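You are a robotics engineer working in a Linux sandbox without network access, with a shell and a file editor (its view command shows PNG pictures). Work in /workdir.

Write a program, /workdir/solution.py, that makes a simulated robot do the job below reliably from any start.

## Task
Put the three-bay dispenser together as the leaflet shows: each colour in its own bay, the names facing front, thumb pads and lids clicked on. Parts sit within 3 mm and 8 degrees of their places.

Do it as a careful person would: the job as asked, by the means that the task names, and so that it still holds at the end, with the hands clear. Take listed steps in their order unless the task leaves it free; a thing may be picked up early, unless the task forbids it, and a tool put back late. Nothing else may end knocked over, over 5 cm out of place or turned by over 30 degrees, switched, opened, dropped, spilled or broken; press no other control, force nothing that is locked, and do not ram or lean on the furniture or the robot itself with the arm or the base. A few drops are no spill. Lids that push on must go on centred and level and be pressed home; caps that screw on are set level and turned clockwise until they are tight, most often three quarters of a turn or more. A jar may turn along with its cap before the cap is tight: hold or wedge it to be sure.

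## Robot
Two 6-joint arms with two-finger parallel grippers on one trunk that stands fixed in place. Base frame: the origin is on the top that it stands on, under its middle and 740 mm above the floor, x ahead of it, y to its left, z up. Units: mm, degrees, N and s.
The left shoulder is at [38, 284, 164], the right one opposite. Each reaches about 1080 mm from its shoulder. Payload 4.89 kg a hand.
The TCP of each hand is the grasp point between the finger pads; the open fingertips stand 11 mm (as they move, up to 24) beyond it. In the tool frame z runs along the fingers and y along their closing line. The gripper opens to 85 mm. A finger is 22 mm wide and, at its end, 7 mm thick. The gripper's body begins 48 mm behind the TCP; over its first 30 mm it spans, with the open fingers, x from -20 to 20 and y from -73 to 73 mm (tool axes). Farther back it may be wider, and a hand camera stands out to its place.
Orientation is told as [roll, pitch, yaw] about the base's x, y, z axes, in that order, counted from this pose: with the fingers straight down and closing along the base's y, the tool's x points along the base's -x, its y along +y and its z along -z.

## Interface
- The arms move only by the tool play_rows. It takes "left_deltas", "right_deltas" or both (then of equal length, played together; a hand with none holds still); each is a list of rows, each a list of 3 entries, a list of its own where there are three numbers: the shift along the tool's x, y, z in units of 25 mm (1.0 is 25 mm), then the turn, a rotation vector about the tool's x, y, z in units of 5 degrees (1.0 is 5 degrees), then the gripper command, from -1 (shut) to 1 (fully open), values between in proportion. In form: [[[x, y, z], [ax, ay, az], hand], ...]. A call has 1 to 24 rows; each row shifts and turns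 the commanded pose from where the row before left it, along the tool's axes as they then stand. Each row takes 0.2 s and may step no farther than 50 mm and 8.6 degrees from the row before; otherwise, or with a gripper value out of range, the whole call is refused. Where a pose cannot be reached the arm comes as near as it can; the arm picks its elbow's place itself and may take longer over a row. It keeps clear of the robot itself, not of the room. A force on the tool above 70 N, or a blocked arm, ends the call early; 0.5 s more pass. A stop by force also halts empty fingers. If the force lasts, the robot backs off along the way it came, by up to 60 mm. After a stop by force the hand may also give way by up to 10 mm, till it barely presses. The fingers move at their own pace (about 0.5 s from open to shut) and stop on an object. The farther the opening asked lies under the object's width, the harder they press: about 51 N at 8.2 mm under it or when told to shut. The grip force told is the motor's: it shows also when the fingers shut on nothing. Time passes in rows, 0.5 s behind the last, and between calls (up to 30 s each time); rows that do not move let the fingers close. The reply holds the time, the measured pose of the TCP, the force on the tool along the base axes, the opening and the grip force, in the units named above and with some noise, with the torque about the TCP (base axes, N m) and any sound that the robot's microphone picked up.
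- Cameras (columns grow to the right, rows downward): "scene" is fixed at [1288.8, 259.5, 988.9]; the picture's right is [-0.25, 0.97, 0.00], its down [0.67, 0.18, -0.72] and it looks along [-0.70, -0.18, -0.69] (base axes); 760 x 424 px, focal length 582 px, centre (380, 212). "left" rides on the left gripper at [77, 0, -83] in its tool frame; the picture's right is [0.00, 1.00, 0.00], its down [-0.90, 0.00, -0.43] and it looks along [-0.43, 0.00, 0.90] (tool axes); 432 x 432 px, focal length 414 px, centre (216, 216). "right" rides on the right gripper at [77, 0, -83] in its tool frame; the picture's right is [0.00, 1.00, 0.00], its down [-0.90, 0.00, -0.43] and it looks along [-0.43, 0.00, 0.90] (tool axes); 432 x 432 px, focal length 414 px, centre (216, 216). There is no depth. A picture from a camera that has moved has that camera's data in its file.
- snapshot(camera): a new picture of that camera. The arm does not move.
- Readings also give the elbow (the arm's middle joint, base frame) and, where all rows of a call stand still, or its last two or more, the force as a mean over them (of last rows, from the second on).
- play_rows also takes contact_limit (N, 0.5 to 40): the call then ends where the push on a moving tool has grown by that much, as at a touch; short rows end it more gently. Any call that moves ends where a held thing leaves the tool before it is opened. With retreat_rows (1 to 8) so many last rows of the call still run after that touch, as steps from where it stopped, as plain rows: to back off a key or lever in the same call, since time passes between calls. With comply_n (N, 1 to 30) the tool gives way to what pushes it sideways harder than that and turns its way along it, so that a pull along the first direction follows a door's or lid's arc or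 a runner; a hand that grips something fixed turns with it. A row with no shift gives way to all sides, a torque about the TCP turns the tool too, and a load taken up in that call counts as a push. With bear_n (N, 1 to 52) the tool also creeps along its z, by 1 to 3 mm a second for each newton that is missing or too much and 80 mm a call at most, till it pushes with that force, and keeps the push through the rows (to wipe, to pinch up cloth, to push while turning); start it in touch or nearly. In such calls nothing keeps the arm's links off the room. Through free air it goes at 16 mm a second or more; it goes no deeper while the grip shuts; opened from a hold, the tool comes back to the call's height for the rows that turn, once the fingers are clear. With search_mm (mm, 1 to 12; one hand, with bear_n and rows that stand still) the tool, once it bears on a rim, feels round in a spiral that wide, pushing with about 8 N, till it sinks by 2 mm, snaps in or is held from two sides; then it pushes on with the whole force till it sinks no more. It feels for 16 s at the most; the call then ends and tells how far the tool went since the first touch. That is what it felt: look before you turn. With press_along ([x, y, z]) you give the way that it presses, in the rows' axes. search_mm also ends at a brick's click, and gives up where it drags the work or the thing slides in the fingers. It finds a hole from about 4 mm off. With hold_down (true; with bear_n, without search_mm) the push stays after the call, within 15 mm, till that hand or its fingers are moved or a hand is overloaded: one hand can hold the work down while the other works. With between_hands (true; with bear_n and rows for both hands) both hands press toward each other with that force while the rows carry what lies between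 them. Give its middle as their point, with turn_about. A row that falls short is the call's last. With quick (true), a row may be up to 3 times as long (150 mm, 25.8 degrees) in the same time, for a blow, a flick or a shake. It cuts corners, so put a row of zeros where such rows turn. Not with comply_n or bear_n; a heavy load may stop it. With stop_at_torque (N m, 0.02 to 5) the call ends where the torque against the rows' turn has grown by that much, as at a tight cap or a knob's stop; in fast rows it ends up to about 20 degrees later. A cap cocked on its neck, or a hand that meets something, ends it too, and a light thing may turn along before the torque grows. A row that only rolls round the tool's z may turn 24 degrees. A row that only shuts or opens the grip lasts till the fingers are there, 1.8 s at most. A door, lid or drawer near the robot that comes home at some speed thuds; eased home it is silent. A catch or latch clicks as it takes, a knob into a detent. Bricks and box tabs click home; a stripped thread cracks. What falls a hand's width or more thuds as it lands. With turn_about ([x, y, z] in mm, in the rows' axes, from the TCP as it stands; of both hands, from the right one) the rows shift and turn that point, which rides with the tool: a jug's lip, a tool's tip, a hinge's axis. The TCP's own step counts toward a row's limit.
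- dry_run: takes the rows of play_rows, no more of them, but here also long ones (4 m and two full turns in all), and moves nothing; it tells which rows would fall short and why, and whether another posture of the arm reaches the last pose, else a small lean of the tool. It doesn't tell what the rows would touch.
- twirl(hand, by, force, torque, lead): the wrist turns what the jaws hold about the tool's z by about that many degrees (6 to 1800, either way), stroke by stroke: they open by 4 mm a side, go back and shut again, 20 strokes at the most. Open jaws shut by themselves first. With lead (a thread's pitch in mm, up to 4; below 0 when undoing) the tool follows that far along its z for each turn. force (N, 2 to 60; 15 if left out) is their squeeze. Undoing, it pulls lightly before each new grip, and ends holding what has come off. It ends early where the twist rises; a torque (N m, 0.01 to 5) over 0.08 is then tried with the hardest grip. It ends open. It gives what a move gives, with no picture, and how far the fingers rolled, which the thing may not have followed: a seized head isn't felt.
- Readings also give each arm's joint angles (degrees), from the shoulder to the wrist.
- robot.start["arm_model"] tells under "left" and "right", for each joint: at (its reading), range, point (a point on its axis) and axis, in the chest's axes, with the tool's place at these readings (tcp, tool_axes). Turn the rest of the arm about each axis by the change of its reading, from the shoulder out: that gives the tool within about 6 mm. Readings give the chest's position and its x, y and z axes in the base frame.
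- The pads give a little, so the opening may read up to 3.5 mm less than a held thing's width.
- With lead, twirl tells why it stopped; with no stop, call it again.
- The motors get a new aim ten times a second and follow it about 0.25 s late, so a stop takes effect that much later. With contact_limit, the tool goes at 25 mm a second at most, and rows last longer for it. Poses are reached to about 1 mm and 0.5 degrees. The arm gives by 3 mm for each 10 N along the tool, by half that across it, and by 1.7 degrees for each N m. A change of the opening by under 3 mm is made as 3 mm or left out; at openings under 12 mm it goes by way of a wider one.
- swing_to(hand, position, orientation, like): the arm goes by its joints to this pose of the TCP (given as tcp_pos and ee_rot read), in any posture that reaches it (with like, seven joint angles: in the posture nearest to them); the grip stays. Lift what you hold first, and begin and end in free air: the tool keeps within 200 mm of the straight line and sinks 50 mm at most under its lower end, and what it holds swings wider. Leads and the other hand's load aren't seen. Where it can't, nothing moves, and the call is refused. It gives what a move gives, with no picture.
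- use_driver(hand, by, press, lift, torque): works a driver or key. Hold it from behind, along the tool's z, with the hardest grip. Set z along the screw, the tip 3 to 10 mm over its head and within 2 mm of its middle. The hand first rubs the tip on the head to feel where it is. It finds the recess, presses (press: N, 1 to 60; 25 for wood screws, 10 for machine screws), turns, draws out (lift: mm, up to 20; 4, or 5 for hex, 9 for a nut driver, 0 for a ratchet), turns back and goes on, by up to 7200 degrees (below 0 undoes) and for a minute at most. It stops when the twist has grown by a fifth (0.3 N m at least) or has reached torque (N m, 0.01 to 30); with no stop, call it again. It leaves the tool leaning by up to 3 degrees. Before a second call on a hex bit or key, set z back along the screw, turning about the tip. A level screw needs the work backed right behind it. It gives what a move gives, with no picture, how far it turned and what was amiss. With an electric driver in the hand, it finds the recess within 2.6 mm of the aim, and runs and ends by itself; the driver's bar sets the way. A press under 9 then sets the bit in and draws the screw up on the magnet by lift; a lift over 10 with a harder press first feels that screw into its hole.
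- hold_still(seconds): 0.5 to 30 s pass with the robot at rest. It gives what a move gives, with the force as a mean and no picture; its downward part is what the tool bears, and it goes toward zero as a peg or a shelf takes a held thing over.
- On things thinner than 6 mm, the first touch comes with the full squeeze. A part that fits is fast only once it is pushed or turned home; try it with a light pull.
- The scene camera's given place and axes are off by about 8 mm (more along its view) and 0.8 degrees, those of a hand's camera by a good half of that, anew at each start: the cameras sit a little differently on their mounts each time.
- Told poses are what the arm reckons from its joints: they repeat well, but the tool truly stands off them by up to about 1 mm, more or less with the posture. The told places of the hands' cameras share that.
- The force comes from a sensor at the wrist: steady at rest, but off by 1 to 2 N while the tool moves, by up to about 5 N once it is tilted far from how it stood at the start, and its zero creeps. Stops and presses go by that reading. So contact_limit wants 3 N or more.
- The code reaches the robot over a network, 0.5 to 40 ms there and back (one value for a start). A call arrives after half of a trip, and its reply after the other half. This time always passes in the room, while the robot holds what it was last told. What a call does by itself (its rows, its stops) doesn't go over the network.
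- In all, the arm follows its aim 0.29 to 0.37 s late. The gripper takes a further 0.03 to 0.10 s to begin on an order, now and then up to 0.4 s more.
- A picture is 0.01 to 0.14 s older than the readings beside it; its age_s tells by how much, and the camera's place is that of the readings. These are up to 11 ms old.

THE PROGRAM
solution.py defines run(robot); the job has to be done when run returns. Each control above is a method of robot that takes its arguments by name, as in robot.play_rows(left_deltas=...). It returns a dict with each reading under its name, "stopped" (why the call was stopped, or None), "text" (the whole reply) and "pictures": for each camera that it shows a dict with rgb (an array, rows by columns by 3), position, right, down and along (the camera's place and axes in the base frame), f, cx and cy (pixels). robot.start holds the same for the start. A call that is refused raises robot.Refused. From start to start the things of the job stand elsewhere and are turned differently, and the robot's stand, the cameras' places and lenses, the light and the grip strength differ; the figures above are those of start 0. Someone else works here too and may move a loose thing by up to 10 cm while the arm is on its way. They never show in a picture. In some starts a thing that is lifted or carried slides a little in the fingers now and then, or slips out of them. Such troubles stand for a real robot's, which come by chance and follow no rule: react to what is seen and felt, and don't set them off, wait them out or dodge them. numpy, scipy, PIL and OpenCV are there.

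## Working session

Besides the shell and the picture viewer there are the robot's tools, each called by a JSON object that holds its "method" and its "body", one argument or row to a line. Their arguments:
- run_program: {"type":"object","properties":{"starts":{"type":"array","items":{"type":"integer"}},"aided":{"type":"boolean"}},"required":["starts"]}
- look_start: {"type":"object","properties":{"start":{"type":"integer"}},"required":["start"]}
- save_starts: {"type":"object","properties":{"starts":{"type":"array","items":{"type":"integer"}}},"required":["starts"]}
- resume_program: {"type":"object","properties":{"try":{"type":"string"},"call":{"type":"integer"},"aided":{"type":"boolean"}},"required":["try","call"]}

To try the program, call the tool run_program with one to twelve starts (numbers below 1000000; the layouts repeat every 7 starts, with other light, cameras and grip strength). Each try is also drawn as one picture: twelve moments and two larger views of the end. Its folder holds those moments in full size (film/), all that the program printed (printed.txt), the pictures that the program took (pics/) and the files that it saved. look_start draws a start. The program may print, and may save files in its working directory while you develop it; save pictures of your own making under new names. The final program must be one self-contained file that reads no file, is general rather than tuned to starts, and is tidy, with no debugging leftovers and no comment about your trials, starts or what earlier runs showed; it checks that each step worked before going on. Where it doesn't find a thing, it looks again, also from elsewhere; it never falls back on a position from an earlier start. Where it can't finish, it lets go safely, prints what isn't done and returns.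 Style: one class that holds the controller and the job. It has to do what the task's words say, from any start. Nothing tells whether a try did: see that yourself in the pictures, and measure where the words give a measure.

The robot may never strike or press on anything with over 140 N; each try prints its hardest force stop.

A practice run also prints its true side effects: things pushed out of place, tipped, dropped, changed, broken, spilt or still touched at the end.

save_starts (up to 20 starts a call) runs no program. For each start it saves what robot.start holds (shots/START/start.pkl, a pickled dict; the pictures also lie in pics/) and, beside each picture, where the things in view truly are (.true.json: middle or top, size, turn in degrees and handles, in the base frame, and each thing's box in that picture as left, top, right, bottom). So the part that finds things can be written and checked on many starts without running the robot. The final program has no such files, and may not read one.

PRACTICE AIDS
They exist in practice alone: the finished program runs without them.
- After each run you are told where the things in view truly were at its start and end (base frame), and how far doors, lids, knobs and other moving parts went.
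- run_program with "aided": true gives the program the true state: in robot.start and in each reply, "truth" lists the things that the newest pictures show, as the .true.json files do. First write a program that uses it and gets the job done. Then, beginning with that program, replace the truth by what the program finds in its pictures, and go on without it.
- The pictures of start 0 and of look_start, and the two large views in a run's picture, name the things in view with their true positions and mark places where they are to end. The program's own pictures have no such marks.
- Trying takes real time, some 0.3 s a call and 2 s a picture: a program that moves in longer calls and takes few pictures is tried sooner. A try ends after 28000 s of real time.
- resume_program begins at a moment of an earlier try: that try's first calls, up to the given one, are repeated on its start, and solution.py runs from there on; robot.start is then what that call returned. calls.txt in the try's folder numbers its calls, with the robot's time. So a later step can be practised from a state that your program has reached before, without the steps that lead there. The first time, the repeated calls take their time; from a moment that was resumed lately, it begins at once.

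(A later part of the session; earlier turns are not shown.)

```bash
cd /workdir && wc -l src/*.py dev/*.py && cat src/a_geometry.py
```

```text
   416 src/a_geometry.py
    49 src/b_pictures.py
   138 src/c_motion.py
   185 src/d_seeing.py
   240 src/e_finding.py
   292 src/f_job.py
    23 dev/a1.py
    27 dev/a2.py
    36 dev/a3.py
    60 dev/a4.py
    11 dev/a5.py
    32 dev/base.py
    27 dev/c1.py
    12 dev/c10.py
     9 dev/c2.py
    15 dev/c3.py
    17 dev/c4.py
    49 dev/c5.py
    35 dev/c6.py
    35 dev/c7.py
    32 dev/c8.py
    23 dev/c9.py
    40 dev/data.py
   172 dev/debug.py
    33 dev/drop.py
    16 dev/e1.py
    12 dev/e2.py
    40 dev/e3.py
    30 dev/e4.py
    31 dev/e5.py
    34 dev/e6.py
    18 dev/e7.py
    76 dev/e8.py
    66 dev/edge.py
    26 dev/kin.py
    45 dev/lib.py
    39 dev/lib2.py
     8 dev/m2.py
     9 dev/m3.py
     9 dev/mont.py
   186 dev/old_solution.py
    12 dev/show.py
     2 dev/sub.py
    19 dev/t1.py
     7 dev/t2.py
    16 dev/t3.py
    13 dev/t4.py
    24 dev/t5.py
    15 dev/t6.py
     9 dev/z1.py
  2770 total
"""Puts the three-bay dispenser together with the right arm and its hand camera.

Things are modelled as groups of convex solids. The same models serve to find
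things in pictures, to measure their poses and to keep the hand clear of them.
Poses are 4 x 4 matrices in the base frame; units are mm, degrees and N.
A step that goes wrong raises RuntimeError; the table is then surveyed afresh.
"""
from functools import lru_cache
from itertools import permutations, product
from types import SimpleNamespace as Record

import cv2
import numpy as np
from scipy.spatial.transform import Rotation

UP = np.array([0.0, 0.0, 1.0])
FINGERS_DOWN = np.diag([-1.0, 1.0, -1.0, 1.0])
COLOURS = ("yellow", "pink", "teal")


# ---- Poses ----

def shift(x=0.0, y=0.0, z=0.0):
    pose = np.eye(4)
    pose[:3, 3] = x, y, z
    return pose


def turn(x=0.0, y=0.0, z=0.0):
    """The pose turned by a rotation vector."""
    pose = np.eye(4)
    pose[:3, :3] = cv2.Rodrigues(np.radians([x, y, z], dtype=float))[0]
    return pose


def inverse(pose):
    return np.linalg.inv(pose)


def carry(pose, points):
    return np.asarray(points) @ pose[:3, :3].T + pose[:3, 3]


def change(start, goal):
    """The shift and the rotation vector that lead from start to goal, in the axes of start."""
    pose = inverse(start) @ goal
    return pose[:3, 3], Rotation.from_matrix(pose[:3, :3]).as_rotvec(degrees=True)


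def apart(one, other):
    """The distance and the angle between two poses."""
    return np.linalg.norm(change(one, other), axis=1)


def lean(pose):
    """The angle between a pose's z axis and the vertical."""
    return np.degrees(np.arccos(np.clip(pose[2, 2], -1, 1)))


def yaw(pose):
    return np.degrees(np.arctan2(pose[1, 0] - pose[0, 1], pose[0, 0] + pose[1, 1]))


def unit(vectors):
    return vectors / (np.linalg.norm(vectors, axis=-1, keepdims=True) + 1e-12)


def ramp(values, low, high):
    return np.clip((values - low) / (high - low), 0, 1)


# ---- Solids ----

def disc(radius):
    angles = np.radians(np.arange(0, 360, 12))
    return radius * np.c_[np.cos(angles), np.sin(angles)]


def oblong(width, depth, corner=0.0):
    signs = np.array([[1, 1], [-1, 1], [-1, -1], [1, -1]])
    if not corner:
        return signs * [width / 2, depth / 2]
    angles = np.radians(90 * np.arange(4)[:, None] + [10, 45, 80])
    arcs = corner * np.stack([np.cos(angles), np.sin(angles)], -1)
    return (arcs + (signs * [width / 2 - corner, depth / 2 - corner])[:, None]).reshape(-1, 2)


def solid(colour, outline, heights, scales=1.0, at=(0, 0), pitch=3.5, printed=False):
    """A convex solid lofted from an outline: its face planes and points along its edges.

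    A colour of None marks a solid whose edges are of no use in pictures.
    """
    count, levels = len(outline), len(heights)
    scales = np.broadcast_to(scales, levels)
    rings = np.array([np.c_[outline * s + at, np.full(count, z)] for z, s in zip(heights, scales)])
    ahead = np.roll(rings, -1, axis=1)
    sides = unit(np.cross(ahead[:-1] - rings[:-1], rings[1:] - rings[:-1])).reshape(-1, 3)
    normals = np.vstack([sides, -UP, UP])
    offsets = (rings.reshape(-1, 3) @ normals.T).max(0)
    faces = np.arange(len(sides)).reshape(-1, count)
    stacked = np.vstack([np.full(count, len(sides)), faces, np.full(count, len(sides) + 1)])
    starts = np.vstack([*rings, *rings[:-1]])
    spans = np.vstack([*(ahead - rings), *(rings[1:] - rings[:-1])])
    pairs = np.c_[np.r_[stacked[:-1].ravel(), faces.ravel()],
                  np.r_[stacked[1:].ravel(), np.roll(faces, 1, axis=1).ravel()]]
    shares = np.maximum(1, np.linalg.norm(spans, axis=1) // pitch).astype(int)
    edge = np.repeat(np.arange(len(spans)), shares)
    along = np.concatenate([(np.arange(n) + 0.5) / n for n in shares])
    middle = rings.mean((0, 1))
    return Record(colour=colour, printed=printed, normals=normals, offsets=offsets, corners=rings.reshape(-1, 3),
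                  middle=middle, radius=np.linalg.norm(rings - middle, axis=2).max(), pairs=pairs[edge],
                  points=starts[edge] + spans[edge] * along[:, None], tangents=unit(spans[edge]))


def block(colour, xs, ys, zs, **more):
    return solid(colour, oblong(np.ptp(xs), np.ptp(ys)), zs, at=(np.mean(xs), np.mean(ys)), **more)


def placed(body, pose):
    """A copy of a solid, moved by a pose."""
    normals = body.normals @ pose[:3, :3].T
    return Record(**{**vars(body), "normals": normals, "offsets": body.offsets + normals @ pose[:3, 3],
                     "corners": carry(pose, body.corners), "middle": carry(pose, body.middle),
                     "points": carry(pose, body.points), "tangents": body.tangents @ pose[:3, :3].T})


def thing(kind, solids, pose=None, colour=None):
    corners = np.vstack([body.corners for body in solids])
    return Record(kind=kind, colour=colour, solids=solids, pose=pose, corners=corners,
                  points=np.vstack([body.points for body in solids]), middle=(corners.min(0) + corners.max(0)) / 2)


def posed(item, pose):
    return Record(**{**vars(item), "pose": pose})


def centre(item):
    return carry(item.pose, item.middle)


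def lowest(item, pose):
    return carry(pose, item.corners)[:, 2].min()


def resting(item, attitude, level):
    """The pose in which a thing of this attitude rests on a level, with its middle over the origin."""
    return shift(*-carry(attitude, item.middle)[:2], level - lowest(item, attitude)) @ attitude


def first_hits(eye, rays, things):
    """For each ray from the eye: the solid that it meets first (or None) and how far off."""
    met, depth = np.full(len(rays), None), np.full(len(rays), np.inf)
    for item in things:
        origin, local = carry(inverse(item.pose), eye), rays @ item.pose[:3, :3]
        for body in item.solids:
            toward = body.middle - origin
            near = np.flatnonzero((local @ toward) ** 2 > toward @ toward - body.radius ** 2)
            if not len(near):
                continue
            slope = local[near] @ body.normals.T + 1e-12
            crossing = (body.offsets - body.normals @ origin) / slope
            enter = np.where(slope < 0, crossing, -np.inf).max(1)
            leave = np.where(slope > 0, crossing, np.inf).min(1)
            hit = (enter < leave) & (enter > 0) & (enter < depth[near])
            met[near[hit]], depth[near[hit]] = body, enter[hit]
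    return met, depth


def gap(points, things, enough):
    """The least distance from the points to the things, or `enough` if there is more."""
    for item in things:
        local = carry(inverse(item.pose), points)
        local = local[((local > item.corners.min(0) - enough) & (local < item.corners.max(0) + enough)).all(1)]
        for body in item.solids if len(local) else ():
            enough = min(enough, (local @ body.normals.T - body.offsets).max(1).min())
    return enough


def headroom(points, things, floor):
    """How far the points must rise to pass well above a floor and above the things."""
    rise = max(0, floor + 10 - points[:, 2].min())
    while gap(points + (rise - 10) * UP, things, 7) < 7:
        rise += 8
    return rise


# ---- The things of the job ----

# The frame's x runs along the bays and its front is -y. Parts stand on their own z = 0.
BAYS = (-70.0, 0.0, 70.0)
HOLE_Y, STUD_Y = 12.8, -39.2
ROUND = range(0, 360, 30)

# The parts, in the leaflet's order.
#   seat: y and z in the frame;  spins: turns about its axis that leave the part the same;
#   grips: width and heading of the fingers;  band: the heights between which they take it;
#   skews: by how much they may come aslant, so that they rock it as they shut;
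#   lead: from how far above its seat it can touch;  hover: y and z from the seat, for the last look;
#   push: the force that it gets while gripped;  falls: lean and roll in which it can come to lie;
#   hollow: height, outward sign and outline of an opening, and how much larger the rim around it is.
PARTS = {
    "pump": Record(seat=(HOLE_Y, 38), spins=ROUND, grips=[(33.4, a) for a in ROUND], band=(44.5, 54), skews=[],
                   lead=42, hover=(0, 50), push=8, clicks=False, falls=[(77, 0)], hollow=None),
    "pad": Record(seat=(STUD_Y, 76.5), spins=ROUND, grips=[(30, a) for a in ROUND], band=(3.5, 16), skews=[],
                  lead=11, hover=(-28, 25), push=18, clicks=True, falls=[(90, 0)], hollow=(0, -1, disc(3.5), 3)),
    "chamber": Record(seat=(HOLE_Y, 92), spins=[0], grips=[(50.5, 0), (50.5, 180), (58.6, 90), (58.6, 270)],
                      band=(72, 88), skews=[-22, -12, 12, 22], lead=13, hover=(-4, 34), push=14, clicks=False,
                      falls=[(90, 0), (90, 90), (50, 0), (50, 90)], hollow=(100, 1, oblong(44, 36, 18), 1.35)),
    "lid": Record(seat=(HOLE_Y, 185), spins=[0, 180], grips=[(14, 0), (14, 180)], band=(12.5, 23), skews=[-14, 14],
                  lead=8, hover=(0, 26), push=22, clicks=True, falls=[], hollow=None),
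}


def frame_solids(colours):
    solids = [block(None, (-115, 115), (-57.5, 57.5), (0, 12), pitch=10),
              block("white", (-108, 108), (38.5, 49.1), (12, 111.4), pitch=6),
              block("white", (-108.2, 108.2), (-17.5, 38.5), (68, 78.3), pitch=6),
              block("white", (-108.2, -102.3), (-17.5, 38.5), (12, 68), pitch=6),
              block("white", (102.3, 108.2), (-17.5, 38.5), (12, 68), pitch=6)]
    for x, colour in zip(BAYS, colours):
        solids += [solid("black", disc(10.1), (78.2, 78.4), at=(x, HOLE_Y)),
                   block(colour, (x - 27.7, x + 27.7), (38.4, 39), (91, 103.2), printed=True),
                   block(None, (x - 16, x + 16), (-55, -17.5), (68, 76), pitch=10),
                   solid(None, oblong(8, 8), (76, 86), at=(x, STUD_Y))]
    return solids


def make_part(kind, colour):
    if kind == "pump":
        solids = [solid(None, disc(9.5), (0, 10, 41), (0.4, 1, 1)),
                  solid("black", disc(16.7), (41, 54)),
                  solid("white", disc(6.1), (54, 64, 66), (1, 1, 0.75))]
    elif kind == "pad":
        solids = [solid(colour, disc(15), (0, 14.6, 17), (1, 1, 0.86))]
    elif kind == "chamber":
        solids = [solid(colour, oblong(58.6, 50.5, 4.2), (0, 1, 97.8, 100), (0.98, 1, 1, 0.92)),
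                  block("not " + colour, (-24, 24), (-25.4, -24), (48.4, 75.6), printed=True)]
    else:
        solids = [solid("white", oblong(50.7, 43.3, 2), (0, 7)),
                  solid("white", oblong(58, 50, 2.3), (7, 10.2)),
                  solid("white", oblong(36, 14, 3), (10.2, 22, 25), (1, 1, 0.8))]
    return thing(kind, solids, colour=colour)


def make_sleeve(pump):
    """The sleeve in which a pump stands on its tray."""
    return thing("sleeve", [solid(None, disc(14.5), (0, 32))], at_height(pump.pose, 0))


def make_leaflet():
    return thing("leaflet", [placed(block("white", (-210, 210), (0, 4), (0, 303), pitch=12), turn(x=-30))])


def rests(item, level=3.0, fallen=False):
    """The poses in which a thing can stand, or lie after a fall, over the origin."""
    spec = PARTS.get(item.kind)
    if fallen:
        attitudes = [turn(z=a) @ turn(y=tip) @ turn(z=roll) for tip, roll in spec.falls for a in range(0, 360, 12)]
    elif spec:
        attitudes = [turn(z=a) for a in ([0] if spec.spins is ROUND else range(0, 180, 10))]
    else:
        attitudes = [turn(z=a) for a in range(0, 360, 6)]
    return [resting(item, attitude, level) for attitude in attitudes]


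def look_alikes(part):
    """The poses in which a part would have the same contour as it has now."""
    if not PARTS[part.kind].hollow:
        return [part.pose]
    flips = [turn(), turn(y=180)] + ([turn(z=180), turn(x=180)] if part.kind == "chamber" else [])
    return [part.pose @ shift(*part.middle) @ flip @ shift(*-part.middle) for flip in flips]


def mismatch(item, one, other):
    """The distance and the angle between two poses of a thing, as far as they make a difference."""
    spins = PARTS[item.kind].spins if item.kind in PARTS else [0]
    angle = lean(inverse(one) @ other) if spins is ROUND else min(apart(one, other @ turn(z=a))[1] for a in spins)
    return np.linalg.norm(carry(one, item.middle) - carry(other, item.middle)), angle


def alike(item, one, other, distance=15, angle=30):
    return np.less(mismatch(item, one, other), (distance, angle)).all()


# ---- The hand and the arm ----

def finger_reach(opening):
    """How far the fingertips stand beyond the TCP."""
    return np.interp(opening, (0, 30, 50, 70, 85), (24.3, 23.8, 21.4, 16.5, 11))


def make_hand(opening, pose=None):
    """The gripper with its camera and wrist, in the tool frame."""
    tip, half = finger_reach(opening), opening / 2
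    solids = [block("black", (-20, 20), (-45, 45), (-75, -48), pitch=9),
              block("black", (-38, 38), (-45, 45), (-150, -70), pitch=9),
              block("black", (38, 98), (-25, 25), (-118, -98), pitch=9),
              block("black", (62, 98), (-25, 25), (-98, -84), pitch=9),
              block("black", (-55, -38), (-20, 20), (-121, -83), pitch=9),
              solid("black", oblong(90, 90, 40), (-260, -150), pitch=20)]
    for side in (-1, 1):
        solids += [block("black", (-11, 11), side * np.array([half, half + 8]), (tip - 38, tip), pitch=5),
                   block("black", (-14, 14), side * np.array([half + 7, half + 20]), (tip - 48, tip - 22), pitch=6),
                   block("black", (-20, 20), side * np.array([half + 4, half + 31]), (-75, tip - 48), pitch=8)]
    return thing("hand", solids, pose)


@lru_cache
def hand_points(opening):
    return make_hand(opening).points


def grasps(part, spare=16, offsets=(0,)):
    """The ways to take a part: the tool's pose in the part's frame as it holds it and as it comes to it.

    A grasp across the part's axis is offered at each of the offsets from its middle.
    """
    spec = PARTS[part.kind]
    (low, top), height = spec.band, part.corners[:, 2].max()
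    tilts = [*range(-60, 61, 10), *([*range(75, 286, 15)] if spec.hollow else [])]
    for (width, heading), tilt in product(spec.grips, tilts):
        across, along = abs(np.sin(np.radians(tilt))), np.cos(np.radians(tilt))
        if abs(along) < 0.4:
            levels, depth = [height / 2 + offset for offset in offsets if abs(offset) < height / 2], 5
        else:
            levels, depth = [top if along > 0 else height - top], (top - low - 11 * across) / abs(along)
        for level in levels:
            pose = turn(z=heading) @ shift(z=level) @ turn(y=tilt) @ FINGERS_DOWN @ shift(z=depth - finger_reach(width))
            yield Record(holding=pose, coming=pose, width=width, opening=width + spare, tilt=tilt, skew=0)


def awkward_grasps(part):
    """Ways to take a part that is hemmed in or far off: with little room to spare, near its ends, or aslant."""
    for grasp in grasps(part, 10, (-30, 0, 30)):
        yield grasp
        tips = part.pose @ grasp.holding @ shift(z=finger_reach(grasp.width))
        for skew in PARTS[part.kind].skews if tips[2, 2] < -0.5 else ():
            axis = unit(np.cross(tips[:3, 1], UP))
            rocked = shift(*tips[:3, 3]) @ turn(*axis * skew) @ shift(*-tips[:3, 3]) @ part.pose
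            rocked = shift(z=lowest(part, part.pose) - lowest(part, rocked)) @ rocked
            coming, opening = inverse(part.pose) @ rocked @ grasp.holding, min(85, grasp.opening + 0.8 * abs(skew))
            if gap(carry(part.pose @ coming, hand_points(opening)), [part], 2) >= 2:
                yield Record(**{**vars(grasp), "coming": coming, "opening": opening, "skew": skew})


def tool_pose(reply, side):
    pose = shift(*reply[f"{side}_tcp_pos"])
    pose[:3, :3] = Rotation.from_euler("xyz", reply[f"{side}_ee_rot"], degrees=True).as_matrix()
    return pose @ FINGERS_DOWN


def make_arm(start, side):
    model, chest = start["arm_model"][side], np.array(start["chest position"])
    turning = np.ptp(model["range"], axis=1) > 1
    at, limits, points, axes = (np.array(model[key], float)[turning] for key in ("at", "range", "point", "axis"))
    return Record(rest=at, limits=limits, points=points + chest, axes=unit(axes), tool=tool_pose(start, side))


def forward(arm, angles):
    """The tool's pose at these joint angles, with a point on each joint's axis and that axis."""
    pose, points, axes = np.eye(4), [], []
    for point, axis, angle in zip(arm.points, arm.axes, angles - arm.rest):
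        points.append(carry(pose, point))
        axes.append(pose[:3, :3] @ axis)
        pose = pose @ shift(*point) @ turn(*axis * angle) @ shift(*-point)
    return pose @ arm.tool, np.array(points), np.array(axes)


def bearing(arm, point):
    return np.degrees(np.arctan2(*(point[:2] - arm.points[0, :2])[::-1]))


def joint_angles(arm, goal):
    """The joint angles that bring the tool to a pose in the arm's usual posture, or None."""
    angles = arm.rest.copy()
    swing = bearing(arm, goal[:3, 3]) - bearing(arm, arm.tool[:3, 3])
    angles[0] += swing * arm.axes[0, 2]
    angles[5] += (yaw(goal @ inverse(arm.tool)) - swing) * arm.axes[5, 2]
    for _ in range(25):
        pose, points, axes = forward(arm, angles)
        offset, rotation = np.array(change(pose, goal)) @ pose[:3, :3].T
        error = np.r_[offset, 200 * np.radians(rotation)]
        if np.linalg.norm(error) < 1:
            return np.r_[angles[:5], (angles[5] + 180) % 360 - 180]
        slopes = np.c_[np.cross(axes, pose[:3, 3] - points), 200 * axes]
        step = np.degrees(np.linalg.solve(slopes @ slopes.T + 100 * np.eye(6), slopes @ error))
        angles += step * min(1, 20 / np.abs(step).max())
    return None


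def strain(arm, angles):
    """A cost that grows toward the joints' limits and toward a stretched elbow."""
    if angles is None:
        return np.inf
    margins = np.r_[angles - arm.limits[:, 0], arm.limits[:, 1] - angles, angles[2] - 25]
    return np.inf if margins.min() < 4 else 3 * (ramp(margins, 25, 4) ** 2).sum()


def paced(poses, step):
    """Poses a row apart along a chain of poses, with half steps at both ends."""
    changes = [change(one, other) for one, other in zip(poses, poses[1:])]
    lengths = [max(np.linalg.norm(offset) / step, np.linalg.norm(rotation) / 8) for offset, rotation in changes]
    marks = np.r_[0, np.cumsum(np.add(lengths, 1e-6))]
    count = int(np.ceil(marks[-1]))
    places = np.interp((np.arange(count) + 0.5) / count * marks[-1], marks, np.arange(len(marks)))
    return [poses[int(p)] @ shift(*p % 1 * changes[int(p)][0]) @ turn(*p % 1 * changes[int(p)][1])
            for p in places] + [poses[-1]]


def rows_through(poses, opening):
    changes = (change(one, other) for one, other in zip(poses, poses[1:]))
    return [[(offset / 25).tolist(), (rotation / 5).tolist(), opening / 42.5 - 1] for offset, rotation in changes]


def at_height(pose, height):
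    return shift(z=height - pose[2, 3]) @ pose
```

```bash
cd /workdir && cat src/b_pictures.py src/c_motion.py
```

```text
# ---- Pictures ----

# For each colour: its hue, how far that may stray, and the saturations between which it begins to count.
TINTS = {"yellow": (46, 22, 0.4, 0.8), "pink": (330, 32, 0.05, 0.22), "teal": (178, 22, 0.2, 0.45)}


def white_balance(pictures):
    """Channel gains that make the whitest things in the pictures neutral."""
    pixels = np.vstack([np.reshape(picture["rgb"], (-1, 3)) for picture in pictures]).astype(np.float32)
    pixels = pixels[pixels.max(1) < 250]
    white = pixels[pixels.min(1) >= np.percentile(pixels.min(1), 97)].mean(0)
    return np.clip(white.mean() / white, 0.88, 1.12)


def colour_maps(image):
    """For each colour a picture that is high where that colour shows."""
    hue, saturation, value = cv2.split(cv2.cvtColor(cv2.GaussianBlur(image, (0, 0), 0.8), cv2.COLOR_RGB2HSV))
    chroma = saturation * value
    maps = {"white": np.log(np.maximum(value - chroma, 0.25) / 0.25) * ramp(saturation, 0.5, 0.25),
            "black": np.log(0.7 / np.clip(value + chroma, 0.1, 0.7))}
    for colour, (middle, width, pale, full) in TINTS.items():
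        off = np.abs((hue - middle + 180) % 360 - 180)
        pure = ramp(off, width + 10, width) * ramp(saturation, pale, full) * np.log1p(chroma / 0.02) / 5
        maps[colour] = pure * (0.7 + 0.5 * value) + 0.4 * ramp(off, width + 40, width + 10) * ramp(chroma, 0, 0.12)
        maps["not " + colour] = -maps[colour]
    return maps


def sample(image, pixels):
    """The picture's values at a two-dimensional array of pixel positions."""
    return cv2.remap(image, pixels.astype(np.float32), None, cv2.INTER_LINEAR, borderMode=cv2.BORDER_REPLICATE)


def camera_pose(picture):
    left, _, right = np.linalg.svd(np.c_[picture["right"], picture["down"], picture["along"]])
    pose = shift(*picture["position"])
    pose[:3, :3] = left @ right
    return pose


def make_view(picture, hand, gains):
    raw = np.asarray(picture["rgb"], np.float32) / 255
    image = np.minimum(raw * gains / gains.min(), 1).astype(np.float32)
    lab = cv2.cvtColor(image, cv2.COLOR_RGB2Lab)
    return Record(told=camera_pose(picture), f=picture["f"], centre=np.array([picture["cx"], picture["cy"]]) - 0.5,
                  size=np.array(raw.shape[1::-1]), lab=cv2.GaussianBlur(lab, (0, 0), 0.7),
                  maps=colour_maps(image), picture=picture, hand=hand, found={})


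# ---- The controller ----

# Places on the table that the camera is aimed at in a survey; the first three are always looked at.
SWEEP = ((230, -190), (390, 30), (560, 270), (420, 200), (600, 60), (200, -20), (440, -190), (700, 330), (380, 400))
MOST_SETBACKS = 24


class Assembler:
    def __init__(self, robot):
        self.robot = robot
        self.arm = make_arm(robot.start, "right")
        self.held, self.clicked = None, False
        self.note(robot.start)
        self.aim, self.home, self.opening = self.tool, shift(z=60) @ self.tool, 85
        self.mount = inverse(self.tool) @ camera_pose(robot.start["pictures"]["right"])
        self.mount_error, self.gains = np.eye(4), None
        self.stands = [make_arm(robot.start, "left").points[0], self.arm.points[0], robot.start["chest position"]]
        self.frame, self.leaflet, self.colours = None, None, [None] * 3
        self.seats = [Record(kind=kind, bay=bay, part=None, pose=None, tries=0) for kind in PARTS for bay in range(3)]
        self.loose, self.sleeves, self.spots, self.troubled_places, self.failed_tools = [], [], [], [], []

    def around(self, *without):
        """The known things, but for these and the held one."""
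        return [item for item in (self.frame, self.leaflet, *self.sleeves, *self.loose)
                if item and not any(item is other for other in (self.held, *without))]

    # ---- Moving ----

    def note(self, reply):
        self.clicked |= "snap" in str(reply.get("heard"))
        if "right_tcp_pos" in reply:
            self.tool = tool_pose(reply, "right")
            self.force = np.array(reply["right_ft_force"])
            self.width = reply["right_gripper_width"]
        if self.held:
            self.held.pose = self.tool @ self.held.hold

    def play(self, poses, **options):
        """Lead the tool through poses. Returns False if it was stopped on the way."""
        rows = rows_through([self.aim, *poses], self.opening)
        for first in range(0, len(rows), 24):
            reply = self.robot.play_rows(right_deltas=rows[first:first + 24], **options)
            self.note(reply)
            stopped = reply["stopped"] or ""
            self.aim = self.tool if stopped else poses[:first + 24][-1]
            if self.held and ("left the tool" in stopped or self.width < self.held.width - 4):
                self.feel_grip()
            if stopped:
                return False
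        return True

    def feel_grip(self):
        """After a slip, tell whether the fingers have caught the part by a narrower place or have lost it."""
        self.note(self.robot.hold_still(seconds=0.5))
        part, self.held.width = self.held, self.width
        if self.width < 5:
            self.held = None
            raise RuntimeError(f"the {part.kind} slipped out of the fingers")

    def glide(self, *legs, step=45, **options):
        """Go through free air along chains of poses. Returns whether the end was reached."""
        self.aim, poses = self.tool, [self.tool]
        for leg in legs:
            chain = [poses[-1], *leg]
            if len(leg) > 1 or apart(*chain).max() > 0.1:
                poses += paced(chain, step)
        if not self.play(poses[1:], **options):
            raise RuntimeError("the hand met something")
        return np.all(apart(self.tool, poses[-1]) < (8, 4))

    def move(self, *legs, **options):
        if not self.glide(*legs, **options):
            raise RuntimeError("the arm fell short")

    def settle(self, goal):
        """Go a short way and trim what is left."""
        for _ in range(3):
            if np.all(apart(self.tool, goal) < (0.45, 0.4)):
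                break
            self.move([goal], step=12)

    def set_fingers(self, opening):
        self.opening = opening
        self.play([self.aim])

    def passable(self, poses):
        """Ask the robot whether the tool can go through these poses."""
        try:
            reply = self.robot.dry_run(right_deltas=rows_through([self.tool, *poses], self.opening))
        except self.robot.Refused:
            return False
        return "fall short" not in reply["text"]

    def route(self, goal, floor=45):
        """A way from above the tool to above a goal that clears a floor and all known things, or None."""
        first, last = joint_angles(self.arm, self.tool), joint_angles(self.arm, goal)
        if first is None or last is None:
            return None
        points = hand_points(round(max(self.width, self.opening)))
        if self.held:
            points = np.vstack([points, carry(self.held.hold, self.held.points)])
        way = [self.tool, *(forward(self.arm, angles)[0] for angles in np.linspace(first, last, 41)[1:-1]), goal]
        heights = np.array([pose[2, 3] + headroom(carry(pose, points), self.around(), floor) for pose in way])
        heights = np.minimum(np.maximum.accumulate(heights), np.maximum.accumulate(heights[::-1])[::-1])
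        shares = np.linspace(0, 1, len(way))
        heights = (heights - 300 * np.abs(shares - shares[:, None])).max(1)
        for arch in (0, 60, 140):
            raised = [at_height(pose, z) for pose, z in zip(way, heights + arch * np.sin(np.pi * shares))]
            if self.passable([*raised[::2], goal]):
                return raised
        return None

    def travel(self, goal, way=None):
        """Go up, across and down; where there is no direct way, go by way of the home pose."""
        for target in (goal, goal, self.home, goal):
            way = way or self.route(target)
            if way and self.glide(way[:1], way[1:]) and target is goal:
                self.move([goal])
                return
            way = None
        raise RuntimeError("the arm finds no way to where it should go")

    def go_home(self):
        self.travel(self.home.copy(), self.route(self.home, floor=120))

    def park_left_arm(self):
        """Raise the left hand and draw it back over its own base, out of the right arm's way."""
        arm = make_arm(self.robot.start, "left")
        angles = arm.rest.copy()
        angles[1:4] = -18, 48, 30
        raised = at_height(arm.tool, max(480, arm.tool[2, 3]))
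        parked = forward(arm, angles)[0]
        rows = rows_through([arm.tool, *paced([arm.tool, raised], 45), *paced([raised, parked], 45)], 85)
        for first in range(0, len(rows), 24):
            if self.robot.play_rows(left_deltas=rows[first:first + 24])["stopped"]:
                raise RuntimeError("the left arm could not be drawn back")
```

```bash
cd /workdir && cat src/d_seeing.py src/e_finding.py
```

```text
    # ---- Measuring things in pictures ----

    def snap(self, camera="right"):
        reply = self.robot.snapshot(camera=camera)
        self.note(reply)
        picture = reply["pictures"][camera]
        gains = white_balance([picture]) if camera == "scene" or self.gains is None else self.gains
        return make_view(picture, make_hand(self.width, self.tool), gains)

    def camera(self, view):
        return view.told @ self.mount_error

    def project(self, view, points):
        local = carry(inverse(self.camera(view)), points)
        return local[..., :2] / np.maximum(local[..., 2:], 1) * view.f + view.centre

    def rays(self, view, pixels):
        return unit(np.c_[(pixels - view.centre) / view.f, np.ones(len(pixels))]) @ self.camera(view)[:3, :3].T

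    def in_sight(self, view, item):
        """What can hide a thing in a picture."""
        return [view.hand, *self.around(item), *([self.held] if self.held and self.held is not item else [])]

    def outline(self, view, item, others=()):
        """The points of a thing's edges at which its colour should end in this picture."""
        eye = self.camera(view)[:3, 3]
        local_eye = carry(inverse(item.pose), eye)
        rows, owners = [], []
        for body in item.solids:
            if body.colour:
                facing = body.normals @ local_eye > body.offsets
                rim = facing[body.pairs[:, 0]] != facing[body.pairs[:, 1]]
                points = body.points[rim]
                rows.append([points, points + body.tangents[rim], np.broadcast_to(body.middle, points.shape)])
                owners += [body] * len(points)
        places = carry(item.pose, np.concatenate(rows, axis=1))
        pixels, ahead, middles = self.project(view, places)
        normals = unit(ahead - pixels) @ [[0, 1], [-1, 0]]
        normals *= np.sign((normals * (pixels - middles)).sum(1, keepdims=True))
        probes = self.rays(view, np.vstack([pixels - 1.5 * normals, pixels + 2 * normals]))
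        met, depth = first_hits(eye, probes, [item, *others])
        ends = [inner is own and not (outer and outer.colour == own.colour)
                for own, inner, outer in zip(owners, *met.reshape(2, -1))]
        behind = depth[len(owners):] - np.linalg.norm(places[0] - eye, axis=1)
        keep = np.array(ends, bool) & (behind > -8) & (pixels > 3).all(1) & (pixels < view.size - 4).all(1)
        colours = np.array([body.colour for body in owners])
        return Record(points=places[0][keep], pixels=pixels[keep], normals=normals[keep], colours=colours[keep],
                      view=view)

    @staticmethod
    def contrast(outline, offsets, span):
        """How clearly each outline point's colour ends at each of the pixel offsets (0 to 1)."""
        pixels = outline.pixels[:, None].astype(np.float32) + offsets
        across = (span * outline.normals[:, None]).astype(np.float32)
        drop = np.zeros(pixels.shape[:2], np.float32)
        for colour in set(outline.colours):
            own, image = outline.colours == colour, outline.view.maps[colour]
            drop[own] = sample(image, pixels[own] - across[own]) - sample(image, pixels[own] + across[own])
        return ramp(drop, 0.05, 0.3)

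    def find_edges(self, outline, reach):
        """For each outline point, the offset of the picture's edge along its normal, and whether there is one."""
        if not len(outline.points):
            return np.zeros(0), np.zeros(0, bool)
        steps = np.arange(-reach - 1.5, reach + 1.6, 0.5)
        offsets = outline.normals[:, None] * steps[:, None]
        sideways = (outline.normals @ [[0, 1], [-1, 0]])[:, None]
        profile = sum(sample(outline.view.lab, outline.pixels[:, None] + offsets + k * sideways) for k in (-1, 0, 1))
        slope = np.linalg.norm(profile[:, 2:] - profile[:, :-2], axis=2) / 3
        before, here, after = slope[:, :-2], slope[:, 1:-1], slope[:, 2:]
        steps = steps[2:-2]
        merit = ((here >= before) & (here > after) & (here > 1.5)) * np.sqrt(here) * np.exp(-(steps / reach) ** 2)
        merit *= self.contrast(outline, offsets[:, 2:-2], 2.5) * (self.contrast(outline, offsets[:, 2:-2], 1) > 0)
        best = np.arange(len(merit)), merit.argmax(1)
        fraction = (before - after)[best] / np.minimum((before - 2 * here + after)[best], -1e-6) / 4
        return steps[best[1]] + np.clip(fraction, -0.5, 0.5), merit[best] > 0.3

    def borne_out(self, item, view):
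        """For each point of a thing's outline, whether the picture has a fitting edge there."""
        offsets, found = self.find_edges(self.outline(view, item, self.in_sight(view, item)), 2.5)
        return found & (np.abs(offsets) < 1.8)

    def support(self, item, view):
        """The share of a thing's outline that a picture bears out; a thing mostly hidden gets little."""
        borne = self.borne_out(item, view)
        return borne.sum() / max(len(borne), 28)

    def fit(self, item, views, spread, axes=None, reaches=(9, 5, 3, 2, 2), mount=1e-6):
        """Move a thing until its outline lies on the pictures' edges.

        spread is how far it may be off, along and about the given axes (the base's by default).
        With mount = 1 the camera's place on the hand is corrected too.
        """
        pivot = np.eye(4) if axes is None else axes.copy()
        stiffness = np.r_[np.maximum(spread, 0.01), mount * np.array([5, 5, 5, 0.5, 0.5, 0.5]), 0.3] ** -2.0
        total = np.zeros(13)
        for reach in reaches:
            pivot[:3, 3] = centre(item)
            slopes, errors = [], []
            for view in views:
                camera, outline = self.camera(view), self.outline(view, item, self.in_sight(view, item))
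                offsets, found = self.find_edges(outline, reach)
                local = carry(inverse(camera), outline.points)
                inward = (outline.normals * local[:, :2]).sum(1) / local[:, 2]
                by_camera = np.c_[outline.normals, -inward] * view.f / local[:, 2:]
                by_pivot = by_camera @ camera[:3, :3].T @ pivot[:3, :3]
                levers = carry(inverse(pivot), outline.points)
                slopes.append(np.c_[by_pivot, np.radians(np.cross(levers, by_pivot)), -by_camera,
                                    -np.radians(np.cross(local, by_camera)), np.ones(len(local))][found])
                errors.append(offsets[found] - total[12])
            slopes, errors, step = np.vstack(slopes), np.concatenate(errors), np.zeros(13)
            for scale in (reach, reach / 2, reach / 4, reach / 4):
                weighted = slopes.T / (1 + ((errors - slopes @ step) / scale) ** 2)
                step = np.linalg.solve(weighted @ slopes + np.diag(stiffness), weighted @ errors - stiffness * total)
            total += step
            item.pose = pivot @ shift(*step[:3]) @ turn(*step[3:6]) @ inverse(pivot) @ item.pose
            self.mount_error = self.mount_error @ shift(*step[6:9]) @ turn(*step[9:12])

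    def guesses(self, view, item, poses, count, near=None):
        """The likeliest poses of a thing in a picture, from the poses in which it can rest over the origin."""
        plain = thing(item.kind, [body for body in item.solids if not body.printed])
        eye, height = self.camera(view)[:3, 3], carry(poses[0], item.middle)[2]
        size = max(60, np.ptp(item.corners, axis=0).max() * 0.4)
        moves = np.array(list(product(np.linspace(-0.55, 0.55, 23) * size, repeat=2)))

        def best_move(cell, pose):
            pixels = self.project(view, np.r_[cell, height] + [[0, 0, 0], [1, 0, 0], [0, 1, 0]])
            per_mm = pixels[1:] - pixels[0]
            outline = self.outline(view, posed(plain, shift(*cell) @ pose))
            if len(outline.points) < 20:
                return 0, pose
            span = max(2.5, size / 24 * np.linalg.norm(per_mm, axis=1).max())
            contrast = self.contrast(outline, (moves @ per_mm).astype(np.float32), span)
            groups = [contrast[outline.colours == colour] for colour in set(outline.colours)]
            scores = np.exp(np.average([np.log((g.sum(0) + 1) / (len(g) + 8)) for g in groups], axis=0,
                                       weights=[np.sqrt(len(g)) for g in groups]))
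            return scores.max(), shift(*cell + moves[scores.argmax()]) @ pose

        if near is None:
            colour = next(body.colour for body in plain.solids if body.colour)
            rows, columns = np.nonzero(cv2.erode(view.maps[colour], np.ones((3, 3)))[::2, ::2] > 0.42)
            rays = self.rays(view, 2.0 * np.c_[columns, rows])
            rays = rays[rays[:, 2] < -0.4]
            places = (eye + rays * (height - eye[2]) / rays[:, 2:])[:, :2]
            places = places[np.linalg.norm(places - self.arm.points[0, :2], axis=1) < 1100]
            cells, sizes = np.unique(size * np.round(places / size), axis=0, return_counts=True)
            cells = sorted(cells[sizes > 3], key=lambda cell: -max(best_move(cell, p)[0] for p in poses[::4]))
        else:
            rays = unit(near - eye)
            cells = (eye + rays * (height - eye[2]) / rays[2])[:2] + size * np.vstack([oblong(1, 1), (0, 0)])
        chosen = []
        for score, pose in sorted((best_move(cell, pose) for cell in cells[:9] for pose in poses),
                                  key=lambda entry: -entry[0]):
            if score > 0.3 and len(chosen) < count and not any(alike(item, pose, other) for other in chosen):
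                chosen.append(pose)
        return chosen

    def hollowness(self, part, view):
        """Positive if a part's opening shows dark where it should be, negative if that end looks shut."""
        if not PARTS[part.kind].hollow:
            return 0
        level, outward, opening, rim = PARTS[part.kind].hollow
        rings = np.array([np.c_[opening * scale, np.full(len(opening), level)] for scale in (0.5, 0.75, 1, rim)])
        rings, eye = carry(part.pose, rings), self.camera(view)[:3, 3]
        toward = eye - rings[2]
        hidden = first_hits(eye, -unit(toward), self.in_sight(view, part))[1] < np.linalg.norm(toward, axis=1)
        if hidden.any() or outward * unit(toward[0]) @ part.pose[:3, 2] < 0.3:
            return 0
        light = sample(view.lab, self.project(view, rings))[..., 0] + 5
        return np.clip(0.75 - np.percentile(light[:3], 15) / np.percentile(light[2:], 85), -0.2, 0.2) * 5

    def judge(self, part, views):
        """Note how much speaks for a part's pose: edges that are there, less those that are not, and its opening.

        The part may shift a little for each picture, since the camera's place is not known exactly.
        """
        part.likeness, part.supports = 0, []
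        for view in views:
            copy = posed(part, part.pose)
            self.fit(copy, [view], (0.3, 0.3, 0.3, 0, 0, 0), reaches=(4, 2))
            borne = self.borne_out(copy, view)
            part.likeness += (2 * borne - 1).sum() + 25 * self.hollowness(copy, view)
            part.supports.append(borne.sum() / max(len(borne), 28))
        return part

    # ---- Finding things ----

    def look_pose(self, target, heading, elevation, distance):
        """The tool pose at which the camera looks at a point."""
        sight = shift(*target) @ turn(z=heading) @ turn(y=elevation - 90) @ FINGERS_DOWN @ turn(z=90)
        return sight @ shift(z=-distance) @ inverse(self.mount)

    def look_closely(self, item, views, distance):
        """Look at a thing from where much of it shows, and from another side than in the earlier views."""
        hand, options = make_hand(self.opening), []
        earlier = [unit(view.told[:3, 3] - centre(item)) for view in views]
        for heading, elevation in product(yaw(item.pose) + np.arange(0, 360, 30), (38, 52, 66, 80)):
            tool = self.look_pose(centre(item), heading, elevation, distance)
            angles = joint_angles(self.arm, tool)
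            if np.isinf(strain(self.arm, angles)) or gap(carry(tool, hand.points), self.around(), 30) < 30:
                continue
            view = Record(told=tool @ self.mount, f=414, centre=np.full(2, 216), size=np.full(2, 432))
            shown = len(self.outline(view, item, [posed(hand, tool), *self.around(item)]).points)
            novelty = min([0.7] + [np.linalg.norm(unit(view.told[:3, 3] - centre(item)) - way) for way in earlier])
            effort = 1 + apart(self.tool, tool)[1] / 900 + strain(self.arm, angles) / 5 + (elevation < 45)
            options.append((shown * novelty / effort, tool))
        for _, tool in sorted(options, key=lambda option: -option[0])[:20]:
            way = self.route(tool)
            if way:
                self.travel(tool, way)
                return self.snap()
        raise RuntimeError(f"there is no place from which to look at the {item.kind}")

    def survey(self, least):
        """Look over the table from at least so many places, and from more until all that is needed is found."""
        self.opening, views, framed = 85, [], False
        believed, self.loose = self.loose, []
        overview = None if self.leaflet else self.snap("scene")
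        for spot in SWEEP:
            radius = np.linalg.norm(spot - self.arm.points[0, :2])
            tool = self.look_pose((*spot, 0), bearing(self.arm, np.array(spot)),
                                  np.interp(radius, (290, 560, 850), (85, 72, 65)), 570)
            way = self.route(tool, floor=120)
            if not way:
                continue
            self.travel(tool, way)
            views.append(self.snap())
            if len(views) < least and spot != SWEEP[-1]:
                continue
            if self.gains is None:
                self.gains = white_balance([view.picture for view in views])
                views = [make_view(view.picture, view.hand, self.gains) for view in views]
            if not framed and self.find_frame(views):
                framed = True
                if overview:
                    self.find_leaflet(overview, views)
            if framed and self.find_parts(views, believed):
                return
        if not framed:
            raise RuntimeError("the frame was not found")

    def sightings(self, item, views, poses, count):
        """Fitted copies of a thing at its likeliest places in the pictures, the best supported first."""
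        key, found = (item.kind, item.colour, poses[0].tobytes()), []
        for view in views:
            if key not in view.found:
                view.found[key] = [posed(item, pose) for pose in self.guesses(view, item, poses, count)]
                for copy in view.found[key]:
                    self.fit(copy, [view], (8, 8, 0, 0, 0, 8), reaches=(7, 4, 2, 2))
            for copy in view.found[key]:
                pixels = self.project(view, carry(copy.pose, copy.corners))
                inside = ((pixels > 0) & (pixels < view.size)).all(1).mean()
                found.append((self.support(copy, view) * np.sqrt(inside), copy))
        return sorted(found, key=lambda entry: -entry[0])

    def locate(self, item, view, poses, near):
        """Move a thing to its best pose near a point. Returns whether the picture bears that pose out."""
        fits = [(0, item.pose)]
        for item.pose in self.guesses(view, item, poses, 6, near):
            self.fit(item, [view], (20, 20, 0, 0, 0, 6), reaches=(9, 5, 3, 2, 2))
            fits.append(((2 * self.borne_out(item, view) - 1).sum(), item.pose))
        score, item.pose = max(fits, key=lambda entry: entry[0])
        return score > 0

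    def find_leaflet(self, overview, views):
        """Find the leaflet behind the frame, so as to keep clear of it.

        Only the scene camera shows it whole. Where that camera sees the frame tells how far it is off.
        """
        known, leaflet = self.frame.pose, make_leaflet()
        self.locate(self.frame, overview, [resting(self.frame, known, 0)], centre(self.frame))
        facing = [pose for pose in rests(leaflet, 0) if pose[:3, 1] @ known[:3, 1] > 0.7]
        found = self.locate(leaflet, overview, facing, carry(known, (0, 260, 130)))
        offset, self.frame.pose = (known - self.frame.pose)[:3, 3], known
        if found:
            self.leaflet = posed(leaflet, shift(*offset) @ leaflet.pose)
            self.fit(self.leaflet, views, (5, 5, 0, 0, 0, 1), reaches=(12, 7, 4, 2))

    def build_frame(self, pose, without=None):
        """Model the frame and the parts seated in it as one thing."""
        self.frame = thing("frame", frame_solids(self.colours) + [
            placed(body, seat.pose) for seat in self.seats if seat.part and seat is not without
            for body in seat.part.solids], pose)

    def find_frame(self, views):
        """Find the frame, measure it from close by, and with it the camera's place on the hand."""
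        if self.frame:
            before = self.frame.pose
            self.fit(self.frame, views, (3, 3, 0, 0, 0, 1))
            still = max(self.support(self.frame, view) for view in views) > 0.6
            still, self.frame.pose = still and alike(self.frame, before, self.frame.pose, 2.5, 1), before
            if still:
                return True
        self.build_frame(None)
        model, self.frame = self.frame, None
        for _, self.frame in self.sightings(model, views, rests(model, 0), 3)[:3]:
            close, mount_error, first = [], self.mount_error, self.colours[0] is None
            for distance in (320, 320, 300, 220) if first else (380, 340):
                close.append(self.look_closely(self.frame, close, distance))
                self.fit(self.frame, close, (10, 10, 0, 0, 0, 5), reaches=(14, 9, 6, 4, 3, 2, 2),
                         mount=1 if first and len(close) > 1 else 1e-6)
                if self.support(self.frame, close[-1]) < 0.35:
                    break
            else:
                if not first or self.read_bays(close):
                    self.mount_error = mount_error
                    self.fit(self.frame, close, (10, 10, 0, 0, 0, 5), reaches=(14, 9, 6, 4, 3, 2, 2, 2),
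                             mount=1 if first else 1e-6)
                    return True
            self.mount_error = mount_error
        self.frame = None
        return False

    def read_bays(self, views):
        """Tell each bay's colour from its label on the frame's wall."""
        facing = max(views, key=lambda view: view.told[:3, 2] @ self.frame.pose[:3, 1])
        labels = [[(bay + x, 38.4, z) for x in range(-24, 25, 3) for z in (94, 97, 100)] for bay in BAYS]
        pixels = self.project(facing, carry(self.frame.pose, labels))
        shown = {colour: sample(facing.maps[colour], pixels).mean(1) for colour in COLOURS}
        order = max(permutations(COLOURS), key=lambda order: sum(shown[c][bay] for bay, c in enumerate(order)))
        if min(shown[colour][bay] for bay, colour in enumerate(order)) < 0.3:
            return False
        self.colours = order
        self.build_frame(self.frame.pose)
        return True

    def wanted(self, seat):
        return seat.kind, self.colours[seat.bay] if seat.kind in ("pad", "chamber") else None

    def find_parts(self, views, believed):
        """Look for a loose part for each empty seat. Returns whether all are found and none is in doubt.

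        First come the places where parts were and the seats they were brought to, then the table, then the frame's top.
        """
        empty, self.loose = [seat for seat in self.seats if not seat.part], []
        needs = [self.wanted(seat) for seat in empty]
        for need in sorted(set(needs), key=lambda need: (need[0] != "chamber", str(need))):
            model, count = make_part(*need), needs.count(need)
            brought = [posed(model, self.frame.pose @ self.seat_pose(seat))
                       for seat in empty if seat.tries and self.wanted(seat) == need]
            for part in brought:
                self.fit(part, views, (4, 4, 4, 5, 5, 5))
            found = [(max(self.support(part, view) for view in views), part)
                     for part in believed + brought if (part.kind, part.colour) == need]
            for level, fallen in product((3, 85), (False, True)):
                poses = rests(model, level, fallen)
                if poses and len(self.best_of(found, count, 0.8 if level == 3 else 0.6)) < count:
                    found += [(support * (0.85 if fallen else 1), part)
                              for support, part in self.sightings(model, views, poses, 6 + count)]
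            self.loose += self.best_of(found, count, 0.1)
        if not self.sleeves:
            self.sleeves = [make_sleeve(part) for part in self.loose if part.kind == "pump" and lean(part.pose) < 1]
        if not self.spots:
            self.spots = [centre(part)[:2] for part in self.loose if part.kind in ("chamber", "lid")]
        return sum(part.trust >= 0.45 for part in self.loose) == len(needs)

    def best_of(self, found, count, least):
        """The most trusted sightings that are of different things; those at places that gave trouble count less."""
        chosen = []
        for support, part in found:
            place = centre(part)
            troubles = sum(np.linalg.norm(place - other) < 12 for other in self.troubled_places)
            possible = support >= 0.45 and np.linalg.norm((place - self.stands)[:, :2], axis=1).min() > 90
            part.trust = possible * support * 0.75 ** troubles
        for part in sorted((part for _, part in found), key=lambda part: -part.trust):
            if part.trust >= least and all(np.linalg.norm(centre(part) - centre(other)) > 28 for other in chosen):
                chosen.append(part)
        return chosen[:count]

    def examine(self, part):
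        """Measure a loose part from several sides. Returns whether it is plain which way round it is."""
        views, poses, level = [], [part.pose], max(3, lowest(part, part.pose))
        self.troubled_places.append(centre(part))
        while len(views) < 4:
            views.append(self.look_closely(part, views, 200 + 0.7 * np.ptp(part.corners[:, 2])))
            poses += self.guesses(views[-1], part, rests(part, level), 3, centre(part))
            ranked = self.rank(part, poses, views)
            if PARTS[part.kind].falls and min(ranked[0].supports) < 0.8:
                poses += self.guesses(views[-1], part, rests(part, level, fallen=True), 5, centre(part))
                ranked = self.rank(part, poses, views)
            best, poses = ranked[0], []
            for copy in ranked:
                if len(poses) < 3 and not any(alike(part, *pair) for pair in product(poses, look_alikes(copy))):
                    poses.append(copy.pose)
            part.pose = best.pose
            rivals = [copy for copy in ranked if not alike(part, copy.pose, best.pose, 10, 7)]
            lead = best.likeness - rivals[0].likeness if rivals else np.inf
            if max(best.supports) < 0.4:
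                break
            if len(views) > 1 and sorted(best.supports)[-2] > 0.55 and (lead > 20 or len(views) == 4):
                self.troubled_places.pop()
                return all(alike(part, copy.pose, best.pose, 60, 95) for copy in ranked
                           if copy.likeness > best.likeness - 12)
        raise RuntimeError(f"the {part.kind} could not be made out where it was expected")

    def rank(self, part, poses, views):
        """Fit a part from each of these poses; returns judged copies of it, the likeliest first."""
        plain, ranked = thing(part.kind, [body for body in part.solids if not body.printed]), []
        known, self.loose = self.loose, [other for other in self.loose if other is not part]
        for pose in poses:
            if ranked and any(np.linalg.norm(carry(pose, part.middle) - centre(other)) < 25 for other in self.loose):
                continue
            upright = min(lean(pose), 180 - lean(pose)) < 1
            copies = [posed(plain, pose)]
            self.fit(copies[0], views, (8, 8, 2 * len(views), 0, 0, 8), reaches=(12, 7, 4, 2, 2))
            if not upright or min(self.judge(copies[0], views).supports) < 0.7:
                copies.append(posed(plain, copies[0].pose))
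                self.fit(copies[1], views, (6, 6, 6, 8, 8, 8), reaches=(14, 9, 6, 4, 3, 2, 2))
            for handicap, copy in zip((0, 12 * upright * len(views)), copies):
                for alias in look_alikes(copy):
                    ranked.append(self.judge(posed(part, alias), views))
                    ranked[-1].likeness -= handicap
        self.loose = known
        return sorted(ranked, key=lambda copy: -copy.likeness)

    def follow(self, item, view, spread, axes=None, most=(6, 6)):
        """Refine a thing's pose from one picture. Returns False, and leaves the pose, if it is seen to be gone."""
        before = item.pose
        self.fit(item, [view], spread, axes, reaches=(12, 8, 5, 3, 2, 2))
        borne = self.borne_out(item, view)
        if borne.sum() >= 0.45 * len(borne) - 4 and alike(item, before, item.pose, *most):
            return True
        item.pose = before
        return False
```

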